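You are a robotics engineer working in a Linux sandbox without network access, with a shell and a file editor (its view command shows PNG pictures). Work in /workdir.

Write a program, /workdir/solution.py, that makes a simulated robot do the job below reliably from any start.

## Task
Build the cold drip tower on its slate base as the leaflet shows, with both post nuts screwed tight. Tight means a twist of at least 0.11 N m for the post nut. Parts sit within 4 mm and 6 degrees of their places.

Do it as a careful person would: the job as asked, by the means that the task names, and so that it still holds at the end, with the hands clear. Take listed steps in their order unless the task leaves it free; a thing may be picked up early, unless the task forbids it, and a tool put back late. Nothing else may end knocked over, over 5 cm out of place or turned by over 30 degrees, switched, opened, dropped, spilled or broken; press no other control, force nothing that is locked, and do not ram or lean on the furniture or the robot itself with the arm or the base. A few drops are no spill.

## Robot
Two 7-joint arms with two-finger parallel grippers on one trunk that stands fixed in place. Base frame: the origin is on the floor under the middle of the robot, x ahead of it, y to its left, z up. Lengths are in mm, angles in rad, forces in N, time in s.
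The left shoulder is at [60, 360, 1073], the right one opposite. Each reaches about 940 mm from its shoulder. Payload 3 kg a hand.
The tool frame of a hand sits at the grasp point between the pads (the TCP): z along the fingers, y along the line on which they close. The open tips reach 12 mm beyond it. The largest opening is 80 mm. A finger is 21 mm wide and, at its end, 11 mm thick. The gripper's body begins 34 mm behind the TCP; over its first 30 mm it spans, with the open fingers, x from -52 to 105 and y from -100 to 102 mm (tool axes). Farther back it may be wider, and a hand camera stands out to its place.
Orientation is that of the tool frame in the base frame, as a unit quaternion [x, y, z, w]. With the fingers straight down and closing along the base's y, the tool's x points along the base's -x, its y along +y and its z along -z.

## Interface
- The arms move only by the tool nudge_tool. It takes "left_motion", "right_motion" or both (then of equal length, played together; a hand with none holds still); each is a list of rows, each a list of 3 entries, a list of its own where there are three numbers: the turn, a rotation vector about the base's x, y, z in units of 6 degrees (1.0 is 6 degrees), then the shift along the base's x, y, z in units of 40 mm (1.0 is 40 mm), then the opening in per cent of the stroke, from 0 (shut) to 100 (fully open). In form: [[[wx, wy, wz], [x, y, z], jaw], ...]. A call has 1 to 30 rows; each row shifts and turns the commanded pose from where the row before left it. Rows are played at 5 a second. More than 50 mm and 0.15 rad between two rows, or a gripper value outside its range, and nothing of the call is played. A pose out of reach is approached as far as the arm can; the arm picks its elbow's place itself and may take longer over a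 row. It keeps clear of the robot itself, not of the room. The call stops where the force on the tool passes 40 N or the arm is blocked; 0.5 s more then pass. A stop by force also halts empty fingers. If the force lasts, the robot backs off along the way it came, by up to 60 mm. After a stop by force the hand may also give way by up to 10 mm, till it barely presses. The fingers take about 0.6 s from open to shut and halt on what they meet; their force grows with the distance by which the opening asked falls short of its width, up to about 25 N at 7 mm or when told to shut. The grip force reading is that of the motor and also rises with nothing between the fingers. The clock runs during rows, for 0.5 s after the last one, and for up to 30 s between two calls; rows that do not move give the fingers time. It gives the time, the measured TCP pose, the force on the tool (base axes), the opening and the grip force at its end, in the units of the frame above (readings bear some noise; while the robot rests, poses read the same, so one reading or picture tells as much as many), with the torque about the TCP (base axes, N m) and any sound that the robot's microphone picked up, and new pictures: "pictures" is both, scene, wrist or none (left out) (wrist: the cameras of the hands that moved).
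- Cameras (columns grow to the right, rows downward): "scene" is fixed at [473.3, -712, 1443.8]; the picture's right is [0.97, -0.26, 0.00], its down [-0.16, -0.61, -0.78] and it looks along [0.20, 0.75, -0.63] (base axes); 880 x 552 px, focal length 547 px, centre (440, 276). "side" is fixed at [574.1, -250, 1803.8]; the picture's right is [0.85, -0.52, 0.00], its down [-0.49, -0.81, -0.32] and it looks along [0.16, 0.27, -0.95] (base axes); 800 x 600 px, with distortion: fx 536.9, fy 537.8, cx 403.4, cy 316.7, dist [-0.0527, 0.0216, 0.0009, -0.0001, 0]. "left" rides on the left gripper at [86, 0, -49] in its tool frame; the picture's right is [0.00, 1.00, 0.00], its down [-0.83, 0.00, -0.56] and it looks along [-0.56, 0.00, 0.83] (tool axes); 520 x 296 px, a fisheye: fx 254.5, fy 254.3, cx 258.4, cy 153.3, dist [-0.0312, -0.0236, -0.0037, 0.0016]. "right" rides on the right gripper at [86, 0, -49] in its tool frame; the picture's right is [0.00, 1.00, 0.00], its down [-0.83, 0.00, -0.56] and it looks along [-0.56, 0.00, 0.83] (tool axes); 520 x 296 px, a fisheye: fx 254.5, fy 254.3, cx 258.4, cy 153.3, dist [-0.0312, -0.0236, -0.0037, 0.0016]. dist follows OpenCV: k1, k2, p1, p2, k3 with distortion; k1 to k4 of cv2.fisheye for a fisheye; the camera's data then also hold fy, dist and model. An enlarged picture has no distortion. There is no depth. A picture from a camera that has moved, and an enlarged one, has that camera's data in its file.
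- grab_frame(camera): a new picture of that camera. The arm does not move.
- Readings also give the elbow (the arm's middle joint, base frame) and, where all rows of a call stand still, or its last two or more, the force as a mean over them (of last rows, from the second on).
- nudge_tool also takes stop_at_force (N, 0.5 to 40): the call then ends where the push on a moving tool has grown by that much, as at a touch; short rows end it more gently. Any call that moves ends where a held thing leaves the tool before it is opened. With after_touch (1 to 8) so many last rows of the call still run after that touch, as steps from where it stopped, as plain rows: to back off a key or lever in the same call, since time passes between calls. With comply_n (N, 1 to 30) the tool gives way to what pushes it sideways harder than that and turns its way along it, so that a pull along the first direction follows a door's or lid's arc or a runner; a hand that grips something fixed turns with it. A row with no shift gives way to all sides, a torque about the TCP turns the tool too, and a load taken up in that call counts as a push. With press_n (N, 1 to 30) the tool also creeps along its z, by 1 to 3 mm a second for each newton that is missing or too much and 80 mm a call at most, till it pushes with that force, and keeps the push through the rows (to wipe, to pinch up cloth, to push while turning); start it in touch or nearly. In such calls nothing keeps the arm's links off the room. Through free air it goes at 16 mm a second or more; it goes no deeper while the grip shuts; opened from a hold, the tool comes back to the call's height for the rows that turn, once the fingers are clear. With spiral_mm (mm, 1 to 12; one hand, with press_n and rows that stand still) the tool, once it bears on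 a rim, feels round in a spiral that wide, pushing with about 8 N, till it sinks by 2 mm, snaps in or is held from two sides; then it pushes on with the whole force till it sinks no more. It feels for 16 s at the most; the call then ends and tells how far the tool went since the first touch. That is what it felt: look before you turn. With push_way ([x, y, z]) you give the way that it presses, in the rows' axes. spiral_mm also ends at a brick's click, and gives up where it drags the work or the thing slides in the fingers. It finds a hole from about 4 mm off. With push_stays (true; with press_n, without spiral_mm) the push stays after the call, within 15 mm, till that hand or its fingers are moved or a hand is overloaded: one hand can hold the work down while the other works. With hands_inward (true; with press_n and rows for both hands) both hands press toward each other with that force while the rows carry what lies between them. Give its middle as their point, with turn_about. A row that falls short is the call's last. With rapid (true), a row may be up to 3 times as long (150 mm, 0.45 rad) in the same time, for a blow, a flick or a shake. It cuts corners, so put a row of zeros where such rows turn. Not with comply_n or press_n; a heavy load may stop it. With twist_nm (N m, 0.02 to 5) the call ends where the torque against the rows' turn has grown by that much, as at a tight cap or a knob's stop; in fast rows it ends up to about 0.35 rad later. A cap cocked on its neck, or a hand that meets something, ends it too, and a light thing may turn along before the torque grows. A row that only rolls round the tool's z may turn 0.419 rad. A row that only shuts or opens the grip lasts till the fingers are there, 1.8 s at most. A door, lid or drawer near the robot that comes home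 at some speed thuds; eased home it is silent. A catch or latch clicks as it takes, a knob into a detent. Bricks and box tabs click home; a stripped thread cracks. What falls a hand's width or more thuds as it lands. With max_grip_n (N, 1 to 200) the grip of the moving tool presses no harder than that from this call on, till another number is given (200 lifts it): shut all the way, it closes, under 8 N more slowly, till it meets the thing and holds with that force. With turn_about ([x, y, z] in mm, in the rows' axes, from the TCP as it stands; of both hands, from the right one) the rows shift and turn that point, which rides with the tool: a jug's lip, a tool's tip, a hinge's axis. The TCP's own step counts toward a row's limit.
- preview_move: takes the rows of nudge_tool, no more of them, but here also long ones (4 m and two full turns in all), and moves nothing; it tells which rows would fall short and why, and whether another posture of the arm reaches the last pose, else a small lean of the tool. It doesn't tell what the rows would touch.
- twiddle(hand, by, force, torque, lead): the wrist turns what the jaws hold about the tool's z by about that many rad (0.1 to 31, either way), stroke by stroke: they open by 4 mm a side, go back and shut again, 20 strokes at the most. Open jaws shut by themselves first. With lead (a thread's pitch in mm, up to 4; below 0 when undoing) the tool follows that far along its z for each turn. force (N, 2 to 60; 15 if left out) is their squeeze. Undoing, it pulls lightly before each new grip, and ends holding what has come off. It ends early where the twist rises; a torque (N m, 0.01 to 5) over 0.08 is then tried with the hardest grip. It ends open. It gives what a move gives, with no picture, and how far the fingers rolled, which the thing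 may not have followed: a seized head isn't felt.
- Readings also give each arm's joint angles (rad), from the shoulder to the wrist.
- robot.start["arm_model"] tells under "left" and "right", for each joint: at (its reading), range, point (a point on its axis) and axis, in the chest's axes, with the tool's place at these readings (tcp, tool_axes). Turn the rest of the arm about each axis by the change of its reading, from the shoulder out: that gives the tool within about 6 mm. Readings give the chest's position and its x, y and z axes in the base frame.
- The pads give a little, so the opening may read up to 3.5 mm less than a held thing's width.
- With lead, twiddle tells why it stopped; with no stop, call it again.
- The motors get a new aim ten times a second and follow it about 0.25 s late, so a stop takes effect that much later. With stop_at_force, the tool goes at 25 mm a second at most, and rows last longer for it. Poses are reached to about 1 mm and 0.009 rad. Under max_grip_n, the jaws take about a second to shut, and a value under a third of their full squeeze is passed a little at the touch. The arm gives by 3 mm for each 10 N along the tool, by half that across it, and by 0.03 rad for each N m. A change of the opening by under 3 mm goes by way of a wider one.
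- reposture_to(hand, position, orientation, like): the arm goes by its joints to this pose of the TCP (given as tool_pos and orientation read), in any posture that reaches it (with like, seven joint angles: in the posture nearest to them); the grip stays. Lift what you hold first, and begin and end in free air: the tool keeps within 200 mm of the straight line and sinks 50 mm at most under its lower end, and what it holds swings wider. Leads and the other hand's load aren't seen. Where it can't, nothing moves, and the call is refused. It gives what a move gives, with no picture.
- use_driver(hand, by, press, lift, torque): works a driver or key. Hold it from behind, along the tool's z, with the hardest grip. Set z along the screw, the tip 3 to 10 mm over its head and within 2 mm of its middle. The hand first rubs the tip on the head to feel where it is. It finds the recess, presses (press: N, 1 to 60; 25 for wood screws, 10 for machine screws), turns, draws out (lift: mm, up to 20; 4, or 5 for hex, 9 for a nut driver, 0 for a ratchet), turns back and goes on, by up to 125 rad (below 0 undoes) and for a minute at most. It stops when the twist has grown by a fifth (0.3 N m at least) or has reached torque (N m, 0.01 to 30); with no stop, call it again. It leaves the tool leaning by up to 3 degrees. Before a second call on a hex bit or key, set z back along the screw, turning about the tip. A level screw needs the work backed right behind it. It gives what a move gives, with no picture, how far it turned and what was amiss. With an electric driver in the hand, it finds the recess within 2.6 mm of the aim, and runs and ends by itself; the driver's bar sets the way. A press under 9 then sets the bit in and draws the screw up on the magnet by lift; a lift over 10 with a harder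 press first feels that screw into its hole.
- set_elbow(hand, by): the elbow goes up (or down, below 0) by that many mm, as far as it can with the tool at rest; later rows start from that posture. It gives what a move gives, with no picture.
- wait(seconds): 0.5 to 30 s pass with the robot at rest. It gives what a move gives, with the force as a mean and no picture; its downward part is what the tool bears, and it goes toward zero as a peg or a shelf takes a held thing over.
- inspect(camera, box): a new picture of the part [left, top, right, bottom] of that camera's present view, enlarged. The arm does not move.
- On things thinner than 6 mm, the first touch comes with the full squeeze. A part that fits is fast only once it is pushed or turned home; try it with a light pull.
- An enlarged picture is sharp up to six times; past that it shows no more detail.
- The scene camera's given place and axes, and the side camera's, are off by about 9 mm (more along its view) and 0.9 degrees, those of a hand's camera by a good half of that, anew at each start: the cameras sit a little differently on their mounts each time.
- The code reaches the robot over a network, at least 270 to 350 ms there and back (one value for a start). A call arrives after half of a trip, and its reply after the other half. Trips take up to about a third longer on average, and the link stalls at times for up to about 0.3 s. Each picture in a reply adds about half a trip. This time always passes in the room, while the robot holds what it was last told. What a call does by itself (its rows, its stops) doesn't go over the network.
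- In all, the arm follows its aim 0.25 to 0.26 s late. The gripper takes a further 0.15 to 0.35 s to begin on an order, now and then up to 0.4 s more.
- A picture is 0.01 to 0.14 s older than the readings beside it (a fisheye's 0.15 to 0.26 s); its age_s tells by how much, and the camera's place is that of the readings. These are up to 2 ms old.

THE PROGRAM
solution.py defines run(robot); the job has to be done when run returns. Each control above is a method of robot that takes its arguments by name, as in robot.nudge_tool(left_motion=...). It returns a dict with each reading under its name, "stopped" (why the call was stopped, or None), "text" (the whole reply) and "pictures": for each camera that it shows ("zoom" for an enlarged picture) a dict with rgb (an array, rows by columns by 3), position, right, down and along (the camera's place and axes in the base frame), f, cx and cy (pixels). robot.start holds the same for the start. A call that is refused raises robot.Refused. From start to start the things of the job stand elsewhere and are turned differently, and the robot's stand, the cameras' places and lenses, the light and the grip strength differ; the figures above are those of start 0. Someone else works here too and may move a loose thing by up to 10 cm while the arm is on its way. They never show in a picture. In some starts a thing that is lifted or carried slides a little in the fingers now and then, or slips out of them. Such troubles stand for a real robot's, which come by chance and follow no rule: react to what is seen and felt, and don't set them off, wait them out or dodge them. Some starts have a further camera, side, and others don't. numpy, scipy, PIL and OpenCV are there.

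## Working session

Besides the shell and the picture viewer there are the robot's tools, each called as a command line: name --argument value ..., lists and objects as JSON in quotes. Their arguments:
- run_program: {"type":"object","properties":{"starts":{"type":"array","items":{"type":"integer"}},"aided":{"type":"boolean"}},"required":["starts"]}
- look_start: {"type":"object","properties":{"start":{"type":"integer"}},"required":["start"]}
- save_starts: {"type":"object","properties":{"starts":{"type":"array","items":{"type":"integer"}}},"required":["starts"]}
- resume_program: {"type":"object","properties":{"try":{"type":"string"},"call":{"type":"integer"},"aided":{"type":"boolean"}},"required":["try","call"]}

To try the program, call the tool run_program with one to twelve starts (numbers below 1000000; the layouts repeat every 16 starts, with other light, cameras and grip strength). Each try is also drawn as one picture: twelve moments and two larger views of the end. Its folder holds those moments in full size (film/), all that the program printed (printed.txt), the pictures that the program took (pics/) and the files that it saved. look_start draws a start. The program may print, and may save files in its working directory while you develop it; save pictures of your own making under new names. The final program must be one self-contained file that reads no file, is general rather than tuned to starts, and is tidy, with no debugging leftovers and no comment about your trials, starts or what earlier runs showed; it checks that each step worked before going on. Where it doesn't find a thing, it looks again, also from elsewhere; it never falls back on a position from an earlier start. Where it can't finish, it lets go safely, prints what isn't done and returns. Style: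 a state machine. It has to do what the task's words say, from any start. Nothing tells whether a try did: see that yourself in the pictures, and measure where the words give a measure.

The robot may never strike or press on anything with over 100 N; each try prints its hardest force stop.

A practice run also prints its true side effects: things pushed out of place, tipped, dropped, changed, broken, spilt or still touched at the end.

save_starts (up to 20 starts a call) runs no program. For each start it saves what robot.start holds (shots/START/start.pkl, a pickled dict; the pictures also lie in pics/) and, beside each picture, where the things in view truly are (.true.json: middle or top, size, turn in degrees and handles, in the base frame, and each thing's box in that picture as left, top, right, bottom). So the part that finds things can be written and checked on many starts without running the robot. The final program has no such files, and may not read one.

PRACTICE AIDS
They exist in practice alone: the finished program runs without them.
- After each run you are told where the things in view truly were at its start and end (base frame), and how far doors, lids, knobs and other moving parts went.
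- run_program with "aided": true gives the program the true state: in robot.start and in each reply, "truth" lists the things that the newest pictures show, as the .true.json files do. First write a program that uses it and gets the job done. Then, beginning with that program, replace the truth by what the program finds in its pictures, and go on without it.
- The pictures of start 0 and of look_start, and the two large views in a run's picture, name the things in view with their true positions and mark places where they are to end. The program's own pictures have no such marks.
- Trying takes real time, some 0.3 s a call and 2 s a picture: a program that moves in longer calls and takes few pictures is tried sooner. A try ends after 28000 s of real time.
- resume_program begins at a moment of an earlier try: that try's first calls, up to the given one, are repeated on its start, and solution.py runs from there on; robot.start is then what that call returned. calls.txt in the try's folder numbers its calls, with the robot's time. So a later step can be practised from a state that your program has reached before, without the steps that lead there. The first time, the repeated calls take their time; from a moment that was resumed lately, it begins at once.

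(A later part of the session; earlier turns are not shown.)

```bash
cd /workdir && cat dev/hooks.py && cat src/80_builder.py
```

```text
import pickle, time, os, traceback
np.set_printoptions(precision=1, suppress=True, linewidth=220)
LOG = []; TAG = {'tag': '', 'n': 0, 'clock': 0, 'truth': {}}; TRACE = open('trace.txt', 'w')
def tr(*a):
    print(*a, file=TRACE, flush=True)
_print = print
def print(*a, **k):
    _print(*a, **k)
    if 'file' not in k: _print('PRINT', *a, file=TRACE, flush=True)
class Spy:
    def __init__(s, r): s.r = r; s.start = r.start; s.Refused = r.Refused
    def __getattr__(s, name):
        f = getattr(s.r, name)
        def call(**k):
            TAG['n'] += 1
            if TAG['clock'] > globals().get('CAP', 2100): raise RuntimeError('time cap')
            r = f(**k)
            TAG['clock'] = r.get('clock', TAG['clock'])
            if r.get('truth'):
                T = r['truth']; TAG['truth'] = T.get('things', T) if isinstance(T, dict) else T
            if name in ('inspect', 'grab_frame') and 'heard' in r['text']: tr('    heard in', name, [l for l in r['text'].splitlines() if 'heard' in l])
            if name not in ('inspect', 'grab_frame'):
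                h = k.get('hand') or ('left' if 'left_motion' in k else 'right')
                opt = {a: b for a, b in k.items() if 'motion' not in a}
                extra = [l for l in r['text'].splitlines() if not l.startswith(('left_', 'right_', 'chest', 'clock', 'left joints', 'right joints'))]
                q = r[h + '_joint angles']; extra.sort(key=lambda l: 'heard' not in l)
                if abs(q[2]) > 0.6 or abs(q[4]) > 1.5: extra.append(f"Q {q} ypr={np.degrees(Rotation.from_matrix(Rotation.from_quat(r[h+'_orientation']).as_matrix() @ DOWNWARD).as_euler('ZXY'))}")
                if opt or extra :
                    tr(f"    #{TAG['n']} {name} {opt} p={r[h+'_tool_pos']} F={r[h+'_wrist_force']} M={r[h+'_moment']} gap={r[h+'_finger_gap']}", ' | '.join(extra).replace('the force on the tool changed by as much as was asked; the commanded pose now lies on the row\'s line, as far along as the tool got', 'FORCE').replace('the torque grew by the amount asked; the commanded pose is now the measured one', 'TORQUE')[:420])
            return r
        return call
_look = Arm.look_at_box
def _logged(self, box):
    v = _look(self, box)
    LOG.append(dict(tag=TAG['tag'], arm=self.name, f=v.focal, c=v.centre + .5, stated=v.stated, mount=v.mount, tool=v.tool, gap=v.gap, truth=TAG['truth'],
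                    things=[(t.kind, t.pose.copy()) for t in self.room.things], held=self.room.things.index(self.held) if self.held else None,
                    png=cv2.imencode('.png', v.rgb)[1].tobytes()))
    v.index = len(LOG) - 1
    return v
Arm.look_at_box = _logged
_locate = locate
def locate(views, thing, *a, **k):
    f, s = _locate(views, thing, *a, **k)
    if TAG['tag'].split()[0] not in ('get_ready', 'choose', 'seek', 'survey'):
        e = LOG[views[0].index]; e.setdefault('found', []).append((f.kind, f.pose, s))
        tr(f"    v{views[0].index} {thing.kind} share={s:.2f} credit={credit(views, f, s):.2f} d={spot(f.pose) - spot(thing.pose)} at={spot(f.pose)} lean={f.pose[:2, 2] / DEG}")
    return f, s
_search = search
def search(views, kind, room, places, others, upright=True, count=4):
    t0 = time.process_time(); F = _search(views, kind, room, places, others, upright, count)
    tr(f"    search {kind} up={upright} n={len(places)} v{[v.index for v in views[:1] + views[-1:]]} {time.process_time() - t0:.0f}s", [(t.middle.round().astype(int).tolist(), int(lean(t.pose) / DEG), round(float(c), 2)) for t, c in F[:4]])
    return F
_examine = Scout.examine
def _confirm(self, g, views):
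    t, s, c = _examine(self, g, views); tr(f"    examine {g.kind} {g.middle} v{len(LOG) - 1} ->", t.middle, round(lean(t.pose) / DEG), round(s, 2), round(c, 2)); return t, s, c
Scout.examine = _confirm
def _wrap(name):
    f = getattr(Builder, name)
    def g(self, *a, **k):
        j = self.job
        TAG['tag'] = name + (' ' + j.thing.kind if j else '')
        tr(f"{TAG['tag']} #{TAG['n']} t={TAG['clock']} cpu={time.process_time():.0f}" + (f" {j.arm.name} cost={j.cost:.0f} step={j.step and LEAFLET.index(j.step)} from={j.thing.middle} tilt={lean(j.pick) / DEG - 180:.0f}" if name == 'approach' else '')
           + (f" short={self.shortfall():.2f} tool={j.arm.limb.state(j.arm.tool)[3:] / DEG}" if name in ('enter', 'insert', 'release', 'screw') else ''))
        if name in ('enter', 'approach', 'release', 'withdraw', 'brace'):
            SNAP[TAG['n']] = snapshot(self)
        if AIDED and name in ('verify', 'screw', 'tighten', 'recover') and j:
            self.robot.grab_frame(camera=j.arm.name); TAG['n'] -= 0; P = j.thing.middle
            tr('    TRUTH', [(t['name'][-7:], [int(c) for c in t['centre']], int(t['yaw']), t['tilt']) for t in TAG['truth'] if norm(np.array(t['centre']) - P) < (120 if j.thing.kind == 'nut' else 15)])
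        return f(self, *a, **k)
    g.__name__ = name; setattr(Builder, name, g)
SNAP = {}
def snapshot(b):
    T = b.room.things; ix = lambda t: T.index(t) if t in T else None; j = b.job
    st = b.robot.start
    return dict(start=dict(arm_model=st['arm_model'], pictures={h: {k: v for k, v in st['pictures'][h].items() if k != 'rgb'} for h in ('left', 'right')}), lag=[(a.lag.copy(), a.misreading.copy()) for a in b.arms], state=TAG['tag'].split()[0], things=[(t.kind, t.pose.copy()) for t in T], seated={LEAFLET.index(s): ix(t) for s, t in b.seated.items()}, vetted=[ix(t) for t in b.vetted if t in T], tight=[LEAFLET.index(s) for s in b.tight],
                arms=[(a.mount.copy(), a.aim.copy(), a.opening, ix(a.held), a.grip, a.eye) for a in b.arms],
                job=(ix(j.thing), j.target.copy(), j.step and LEAFLET.index(j.step), b.arms.index(j.arm), j.pick.copy(), j.cost))
def restore(b, S):
    T = b.room.things = [Thing(k, np.array(p)) for k, p in S['things']]; b.room.base = T[0]
    b.seated = {LEAFLET[k]: T[i] for k, i in S['seated'].items()}; b.vetted = [T[i] for i in S['vetted']]; b.tight = {LEAFLET[k] for k in S.get('tight', [])}; b.surveys = 1
    for a, (m, aim, op, h, g, eye) in zip(b.arms, S['arms']):
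        a.mount[:] = m; a.aim = np.array(aim); a.opening = op; a.held = None if h is None else T[h]; a.grip = None if g is None else np.array(g); a.eye = np.array(eye); a.lag, a.misreading = S.get('lag', [[np.zeros(3)] * 2] * 2)[b.arms.index(a)] + np.zeros((2, 3))
        if a.held: a.held.pose = a.tool @ a.grip; a.width = a.gap
    i, tg, st, ai, pk, c = S['job']; b.job = Job(T[i], np.array(tg), None if st is None else LEAFLET[st], b.arms[ai], np.array(pk), c, T[i].pose)
for _n in 'get_ready choose survey approach seek grasp lift draw_in carry align enter insert brace screw tighten release verify recover withdraw let_go recheck finish review look_anew'.split():
    if hasattr(Builder, _n): _wrap(_n)
def run(robot):
    global AIDED; AIDED = 'truth' in robot.start
    try:
        spy = Spy(robot)
        if 'RESUME' in globals():
            spy.start = dict(robot.wait(seconds=0.5)); spy.start.update(RESUME['start']); RESUME['n'] += 1
            for p in spy.start['pictures'].values(): p['rgb'] = np.zeros((296, 520, 3))
        b = Builder(spy)
        if 'RESUME' in globals():
            restore(b, RESUME); TAG['n'] = RESUME['n']; nxt = globals().get('EXPERIMENT') and (lambda: EXPERIMENT(b)) or getattr(b, RESUME['state'])
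            b.get_ready = lambda: nxt
            TAG['tag'] = 'resume'
        b.run()
    except Exception:
        tr(traceback.format_exc()); raise
    finally:
        pickle.dump(LOG, open('log.pkl', 'wb')); pickle.dump(SNAP, open('snap.pkl', 'wb')); tr('END', TAG['n'], TAG['clock'], time.process_time())


# -------------------------------------------------------------------------------- state machine

ROUNDS_ALLOWED, SETBACKS_ALLOWED, SURVEYS_ALLOWED, DEADLOCKS_ALLOWED = 80, 18, 3, 2
PROBES = [(1.3, 0), (-1.3, 0), (0, 1.2), (0, -1.2), (2.6, 0), (-2.6, 0), (0, 0)]
NUT_PUSH, NUT_SNUG, NUT_TIGHT = 7.0, 0.16, 0.3
NUT_STROKE, STROKES_ALLOWED = 5.1, 12


class Builder:
    """The state machine. Each state is a method that returns the next state, or None at the end."""

    def __init__(self, robot):
        self.robot, self.room = robot, Room()
        self.arms = [Arm(robot, name, self.room) for name in ("left", "right")]
        self.arms[0].other, self.arms[1].other = self.arms[::-1]
        self.scout = Scout(self.arms, self.room)
        self.seated, self.tight, self.vetted, self.suspects = {}, set(), [], []
        self.job, self.helper, self.reviewed = None, None, False
        self.rounds = self.setbacks = self.surveys = self.deadlocks = 0

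    def run(self):
        state = self.get_ready
        while state and self.setbacks < SETBACKS_ALLOWED + 6:
            try:
                state = state()
            except (Trouble, self.robot.Refused) as trouble:
                print(f"{state.__name__}: {trouble}")
                self.setbacks += 1
                state = self.recover
        undone = [step.kind for step in LEAFLET if step not in self.seated]
        undone += ["tightening a nut" for _ in self.slack_nuts()]
        print("not done: " + ", ".join(undone) if undone else "the tower is built")

    def slack_nuts(self):
        return [step for step in self.seated if step.kind == "nut" and step not in self.tight]

    # Choosing what to do

    def get_ready(self):
        for arm in self.arms:
            arm.go(arm.rest, last=8.0)
        self.scout.find_base()
        self.scout.calibrate()
        return self.choose

    def choose(self):
        self.job, self.rounds = None, self.rounds + 1
        todo = [step for step in LEAFLET if step not in self.seated]
        if self.setbacks >= SETBACKS_ALLOWED or self.rounds > ROUNDS_ALLOWED:
            return self.finish
        if self.suspects:
            step = self.suspects.pop()
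            self.job = Job(self.seated[step], self.seated[step].pose, step, self.arms[0], self.arms[0].aim, 0)
            return self.recheck
        if self.room.shaken and self.seated:
            return self.review
        if not todo and not self.slack_nuts():
            return self.finish if self.reviewed else self.review
        if not set(self.scout.missing()) - {"ring"}:
            self.surveys = 1
        elif self.surveys < SURVEYS_ALLOWED:
            return self.survey
        for step in self.slack_nuts():
            self.job = screwing(self.arms, self.seated[step], step, self.room.things)
            return self.approach if self.job else self.finish
        self.job = next_job(self.arms, self.room, self.seated, self.vetted)
        self.job = self.job or clear_way(self.arms, self.room, self.seated, todo[0])
        return self.approach if self.job else self.look_anew

    def look_anew(self):
        """There is no way to the next part as the room is known, so the loose things are found anew."""
        self.deadlocks += 1
        if self.deadlocks > DEADLOCKS_ALLOWED:
            return self.finish
        self.room.things = [thing for thing in self.room.things
                            if thing.kind not in HOLDS or thing in self.seated.values()]
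        self.surveys = 1
        return self.survey

    def survey(self):
        self.surveys += 1
        self.scout.survey(again=self.surveys > 1)
        return self.choose

    # Fetching

    def sight(self, reach):
        """Finds the job's thing where it stands before the open hand; the pick follows it."""
        job, thing = self.job, self.job.thing
        view = job.arm.look_at(thing, border=reach + 5)
        swing = 0.02 if thing.shape.height > 100 else 0.003
        spread = [2, 2, 0.3, swing, swing, 0.03] if lean(thing.pose) < 4 * DEG else [2, 2, 1, 0.05, 0.05, 0.05]
        found, share = locate([view], thing, [reach, reach, 0, 0, 0, 0], spread, self.room.things)
        if share < 0.6:
            aslant = locate([view], thing, [reach, reach, 2, 0.1, 0.1, 0], [2, 2, 1, 0.05, 0.05, 0.05],
                            self.room.things, step=2.0)
            if aslant[1] > share + 0.2:
                found, share = aslant
        if share < 0.55 and credit([view], found, share) < 0.35:
            raise Trouble(f"the {thing.kind} is not where it was")
        job.pick = found.pose @ inverse(thing.pose) @ job.pick
        thing.pose = found.pose

    def approach(self):
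        job, arm = self.job, self.job.arm
        self.scout.make_way(arm)
        arm.opening = opening_for(job.thing.kind)
        arm.travel(drawn_back(job.pick))
        self.sight(8)
        arm.go(drawn_back(job.pick, STAND_OFF - 10))
        if arm.feel(spot(drawn_back(job.pick, 6)) - spot(arm.aim), 6, step=4):
            raise Trouble(f"the hand met something over the {job.thing.kind}")
        return self.brace if job.step in self.seated else self.grasp

    @staticmethod
    def clasp(arm, kind):
        """Shuts the fingers on a thing of some kind."""
        arm.set_jaws(0)
        if abs(arm.gap + 1.5 - HOLDS[kind][1]) > 3.5:
            raise Trouble(f"the fingers closed to {arm.gap} mm on the {kind}")

    def grasp(self):
        job, arm = self.job, self.job.arm
        self.sight(4)
        if arm.steer(job.pick, force=6):
            raise Trouble(f"the hand met something at the {job.thing.kind}")
        self.clasp(arm, job.thing.kind)
        job.origin = job.thing.pose
        arm.hold(job.thing)
        return self.lift

    def lift(self):
        job, arm = self.job, self.job.arm
        if arm.feel(HOLDS[job.thing.kind][2] * UP, 15, step=5):
            if norm(spot(job.thing.pose) - spot(job.origin)) < 5:
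                arm.held = None
            raise Trouble(f"the {job.thing.kind} does not come up")
        self.gauge(arm.look_at(job.thing, border=10))
        return self.draw_in

    def draw_in(self):
        """A thing from the table's edge is brought in over the mat, so as not to be held high over the edge."""
        arm, room = self.job.arm, self.room
        if room.beyond_mat(arm.held.middle) > -45:
            shifts = grid(steps(90, 15), steps(90, 15), [0])
            poses = shifted(arm.aim, shifts[:, None] * np.linspace(0, 1, 7)[:, None])
            clear, leeway = (values.reshape(len(shifts), -1) for values in arm.clearance(poses.reshape(-1, 4, 4)))
            free = ((clear >= min(14, clear[0, 0] - 1)) & (leeway > 0)).all(axis=1)
            below = np.append(arm.held.middle[:2], room.floor) + shifts
            over_others = room.gaps(below, arm.held.shape.radius, room.without(arm.held)) < 0
            costs = np.maximum(room.beyond_mat(below), -80) + 0.2 * norm(shifts) + 40 * over_others
            best = np.argmin(costs + 1000 * ~free)
            if free[best] and shifts[best].any():
                arm.go(poses[best, -1], last=8.0)
        return self.carry

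    def gauge(self, view):
        """Measures how the held thing sits in the fingers; it may have slid or swung in them."""
        arm, thing = self.job.arm, self.job.thing
        side = arm.tool[:3, 1]
        axes = np.column_stack([np.cross(side, unit(across(UP, side))), side, unit(across(UP, side))])
        share = 0.0
        for search, step in (([3, 1, 5, 0, 0.05, 0], 1.0), ([10, 0, 20, 0, 0.5, 0], 2.0)):
            if share < 0.7:
                fit = locate([view], thing, search, [2, 1, 3, 0.008, 0.02, 0.01], self.room.things,
                             spot(arm.tool), axes, step)
                if not share or fit[1] > share + 0.05:
                    found, share = fit
        if share < 0.35:
            raise Trouble(f"the {thing.kind} is not to be seen in the fingers")
        thing.pose = found.pose
        arm.hold(thing)

    def carry(self):
        job, arm = self.job, self.job.arm
        poses, costs = stance_costs(arm, Thing(job.thing.kind, job.target), inverse(arm.grip)[None],
                                    self.room.without(job.thing), HOVER + job.entry, margin=0.5)
        if not np.isfinite(costs.min()):
            raise Trouble(f"the {job.thing.kind} can't be set down as it is held")
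        pose = poses[0, costs.argmin()]
        job.target = pose @ arm.grip
        arm.travel(shifted(pose, (HOVER + job.entry) * UP))
        return self.align

    # Seating

    def size_up(self):
        """Measures the held thing and its seat in one picture."""
        job, arm = self.job, self.job.arm
        mouth = box_around(spot(job.target, job.entry), [job.thing.shape.radius + 12] * 2 + [15])
        view = arm.look(np.vstack([mouth, apply(arm.held.pose, arm.held.shape.hull(8))]))
        self.gauge(view)
        if job.step:
            supports = [self.seated[LEAFLET[k]] for k in job.step.supports]
            for support in supports:
                found, share = locate([view], support, [1, 1, 0, 0, 0, 0], [1, 1, 0, 0, 0, 0], self.room.things)
                if share > 0.55:
                    support.pose = shifted(support.pose, 0.7 * (spot(found.pose) - spot(support.pose)))
            job.target = seat(self.room.base, job.step, supports, job.target)

    def hover(self, gap, aside=(0, 0)):
        """Holds the thing upright, its foot that far over the mouth of its seat; aside is along the pads and across."""
        job, arm = self.job, self.job.arm
        side = unit(across(arm.tool[:3, 1], UP))
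        pose = shifted(job.target, [*aside, job.entry + gap] @ np.array([np.cross(side, UP), side, UP]))
        pose = pose @ inverse(arm.grip)
        if norm(turn_vector(pose[:3, :3] @ arm.tool[:3, :3].T)) > 8 * DEG:
            raise Trouble(f"the {job.thing.kind} has turned in the fingers")
        arm.steer(pose, force=5)

    def align(self):
        for gap in (12, 3):
            self.size_up()
            self.hover(gap)
        return self.enter

    def shortfall(self):
        """How far the held thing is above its place; of a shelf, the higher hole counts."""
        thing = self.job.thing
        slant = POST_X * abs(thing.pose[2, 0]) if thing.kind == "shelf" else 0
        return thing.middle[2] - Thing(thing.kind, self.job.target).middle[2] + slant

    def lower(self, force, to=None):
        """Lowers the held thing to a shortfall, or else all the way; tells whether it met that force."""
        to = to or self.job.drop or -4
        return self.job.arm.feel(-max(self.shortfall() - to, 0.5) * UP, force, step=1.5)

    def enter(self):
        """Lowers the thing a little way into its seat; where it lands on the rim, it is tried to each side."""
        job = self.job
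        inside = max(job.drop + 2, job.entry - 2.5)
        for aside in PROBES:
            self.lower(3.5, job.entry - 7 if job.entry > 10 else None)
            if self.shortfall() > inside - 2 or job.thing.kind == "shelf":
                self.size_up()
            if self.shortfall() < inside:
                return self.insert
            job.arm.feel((5 if job.thing.kind == "shelf" else 3) * UP, 10)
            self.hover(2.5, aside)
        raise Trouble(f"the {job.thing.kind} does not enter its seat")

    def insert(self):
        """Lowers the thing home; if it binds on the way, it is set straight and pushed a little harder."""
        job = self.job
        home = job.drop + 2
        if self.shortfall() > home:
            self.lower(3.5)
        if self.shortfall() > home:
            self.size_up()
        if self.shortfall() > home:
            self.hover(self.shortfall() - job.entry)
            self.lower(11)
        return self.release

    def release(self):
        job, arm = self.job, self.job.arm
        arm.held, job.thing.pose = None, job.target
        if job.drop:
            self.unhook()
        arm.set_jaws(opening_for(job.thing.kind))
        if self.helper:
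            self.unbrace()
        arm.go(drawn_back(arm.aim))
        return self.verify

    # Screwing

    def unhook(self):
        """Eases the pads off a nut, whose ribs can cling to them."""
        arm = self.job.arm
        arm.set_jaws(HOLDS["nut"][1] + 8)
        arm.feel(-3 * UP, 8, step=1.0)
        arm.play(arm.aim @ frame(rotation=turn(np.outer([1, 2, 3, 2, 1, 0], -0.07 * UP))), stop_at_force=8)

    def brace(self):
        """The other hand holds the shelf, which the nut would else drag round until the far post tips."""
        helper = self.job.arm.other
        pose = bracing(helper, self.seated[UPPER_SHELF], self.room.things)
        if pose is None:
            raise Trouble("the shelf can't be held")
        helper.opening = FULL_OPENING
        helper.travel(drawn_back(pose))
        self.helper = helper
        if helper.steer(pose, force=5):
            helper.shunned.append(pose)
            raise Trouble("the hand met something at the shelf")
        self.clasp(helper, "shelf")
        return self.screw

    def unbrace(self):
        helper, self.helper = self.helper, None
        helper.set_jaws(FULL_OPENING)
        helper.feel(spot(drawn_back(helper.aim)) - spot(helper.aim), 15, step=5)
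        helper.retire()

    def stroke(self, angle, step, twist):
        """Takes the nut anew and turns it, pushing so that its post stays; tells whether it met that twist."""
        job, arm = self.job, self.job.arm
        arm.opening = HOLDS["nut"][1] + 11
        arm.steer(frame(spot(job.pick), turn_between(arm.tool[:3, 2], -UP) @ arm.tool[:3, :3]), force=20)
        arm.roll(-angle - 0.5, 0.4)
        self.clasp(arm, "nut")
        return bool(arm.roll(angle, step, press_n=NUT_PUSH, twist_nm=twist))

    def screw(self):
        for _ in range(STROKES_ALLOWED):
            if self.stroke(NUT_STROKE, 0.3, NUT_SNUG):
                return self.tighten
        raise Trouble("the nut does not come down")

    def tighten(self):
        """Turns on to a firm twist; should the pads slip first, the nut has to bear the lesser one again."""
        if not (self.stroke(2.0, 0.15, NUT_TIGHT) or self.stroke(0.6, 0.15, NUT_SNUG)):
            raise Trouble("the nut does not come tight")
        self.tight.add(self.job.step)
        return self.release

    # Checking

    def verify(self):
        job, thing = self.job, self.job.thing
        view = job.arm.look_at(thing, border=10)
        found, share = locate([view], thing, [3, 3, 7, 0, 0, 0], [2, 2, 2, 0.02, 0.02, 0.02], self.room.things)
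        if share < 0.35 or not matches(found, job.target):
            raise Trouble(f"the {thing.kind} is not seen in its place")
        level, level_share = locate([view], thing, [3, 3, 0, 0, 0, 0], [2, 2, 0, 0, 0, 0.01], self.room.things)
        if level_share > share - 0.25:
            thing.pose = level.pose
        return self.note

    def note(self):
        """Notes whether the job's thing, where it was last seen, is in its place on the tower."""
        step, thing = self.job.step, self.job.thing
        if step:
            self.seated.pop(step, None)
            if matches(thing, nominal(self.room.base, step)) or threaded(thing, self.room.base, step):
                self.seated[step] = thing
            if not matches(thing, screwed_down(self.room.base, step)):
                self.tight.discard(step)
        return self.choose

    def review(self):
        """Looks over the tower, at the end and after any knock; a part that is not seen in its place is suspect."""
        base, self.room.shaken = self.room.base, False
        self.reviewed = len(self.seated) == len(LEAFLET)
        top = max(step.height for step in self.seated)
        views = [view for height in (300, 130) if height < top + 130
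                 for view in self.scout.watch_twice(box_around(spot(base.pose, height), [30, 95, 100]), 330, base)]
        for step, thing in self.seated.items():
            if views and locate(views, thing, [2, 2, 2, 0, 0, 0], [2, 2, 2, 0, 0, 0], self.room.things)[1] < 0.35:
                self.suspects.append(step)
        return self.choose

    def finish(self):
        self.job = None
        self.scout.make_way(None)
        return None

    # Setbacks

    def recover(self):
        """Draws back from where it went wrong, and goes on with the thing if it is still in the fingers."""
        job = self.job
        if not job:
            for arm in self.arms:
                arm.feel(20 * UP, 15, step=5)
            return self.choose if self.room.base or self.setbacks >= SETBACKS_ALLOWED else self.get_ready
        arm = job.arm
        if not arm.held:
            return self.withdraw
        job.tries += 1
        if job.tries > 4 or self.setbacks > SETBACKS_ALLOWED + 1:
            return self.let_go
        arm.shunned.append(job.target @ inverse(arm.grip))
        if norm((spot(job.thing.pose) - spot(job.target))[:2]) < 20:
            arm.feel(max(HOVER + job.entry - self.shortfall(), 1) * UP, 15, step=4)
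        if job.tries > 2 or self.setbacks >= SETBACKS_ALLOWED:
            job.step, job.target = None, job.origin
        return self.lift if norm(spot(job.thing.pose) - spot(job.origin)) < 20 else self.carry

    def withdraw(self):
        """Takes the empty hand away; the thing is looked for first where it was taken or was to go."""
        job, arm = self.job, self.job.arm
        arm.shunned.append(job.pick)
        arm.set_jaws(max(arm.gap, opening_for(job.thing.kind)))
        if self.helper:
            self.unbrace()
        arm.feel(spot(drawn_back(arm.aim, 40)) - spot(arm.aim), 15, step=5)
        if job.origin is None:
            return self.recheck
        for pose in (job.target, job.origin):
            if norm((Thing(job.thing.kind, pose).middle - job.thing.middle)[:2]) < 30:
                job.thing.pose = pose
                return self.recheck
        return self.seek

    def let_go(self):
        """Sets the held thing down on whatever is under it."""
        arm = self.job.arm
        arm.feel((self.room.floor - MAT_THICKNESS - spot(arm.tool)[2]) * UP, 4, step=4)
        self.job.target = self.job.thing.pose
        return self.release

    def recheck(self):
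        """Looks from two sides whether the job's thing is about where it should be."""
        thing = self.scout.find_again(self.job.thing)
        if not thing:
            return self.seek
        self.job.thing.pose = thing.pose
        return self.note

    def seek(self):
        job, self.job = self.job, None
        self.room.things.remove(job.thing)
        self.seated.pop(job.step, None)
        self.tight.discard(job.step)
        self.scout.look_round(job.thing.middle, 150)
        return self.choose


def run(robot):
    Builder(robot).run()
```

```bash
cd /workdir && timeout 400 python3 dev/t_plan2.py 0 14 2>&1 | tail -12; cp -r src dev/src_028; ls
```

```text
0 carL3[40,40] darL5[22,40] darR5[22,40] <-15>-45 funL7[39,19] sheL10t-12s5[28,27] <-43>-84 glaL4[40,40] palL3[40,40] palR3[40,40] <-24>-84 basL8[40,11] sprR12[23,15] sheR26t42s54[11,15] <14>-76 nutL13t22s8[31,40] br-55 <-25>-85 nutR9t-22[27,40] br-65 tanR8t-32[28,38] lidR7t-22[40,40] neeR10t-22[40,40] 18s
14 <-32>-92 *glaL21t42s8[37,20] carL4[40,40] darL5[22,40] darR5[22,40] <-18>-48 funR7[40,18] sheL10t-12s5[28,27] glaR6[18,40] palL3[40,40] palR3[40,40] basL9[38,11] <-38>-83 *sprR9t-22[35,40] <-40>-85 sprR11[40,15] sheR16t32s22[29,12] nutR13t-22[17,40] br-55 nutL9t-22[27,40] br-65 tanR5[28,40] <-40>-79 lidR8t-22[33,40] neeR10t-22[40,40] 33s
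dev
pics
runs
shots
solution.py
src
start0
```

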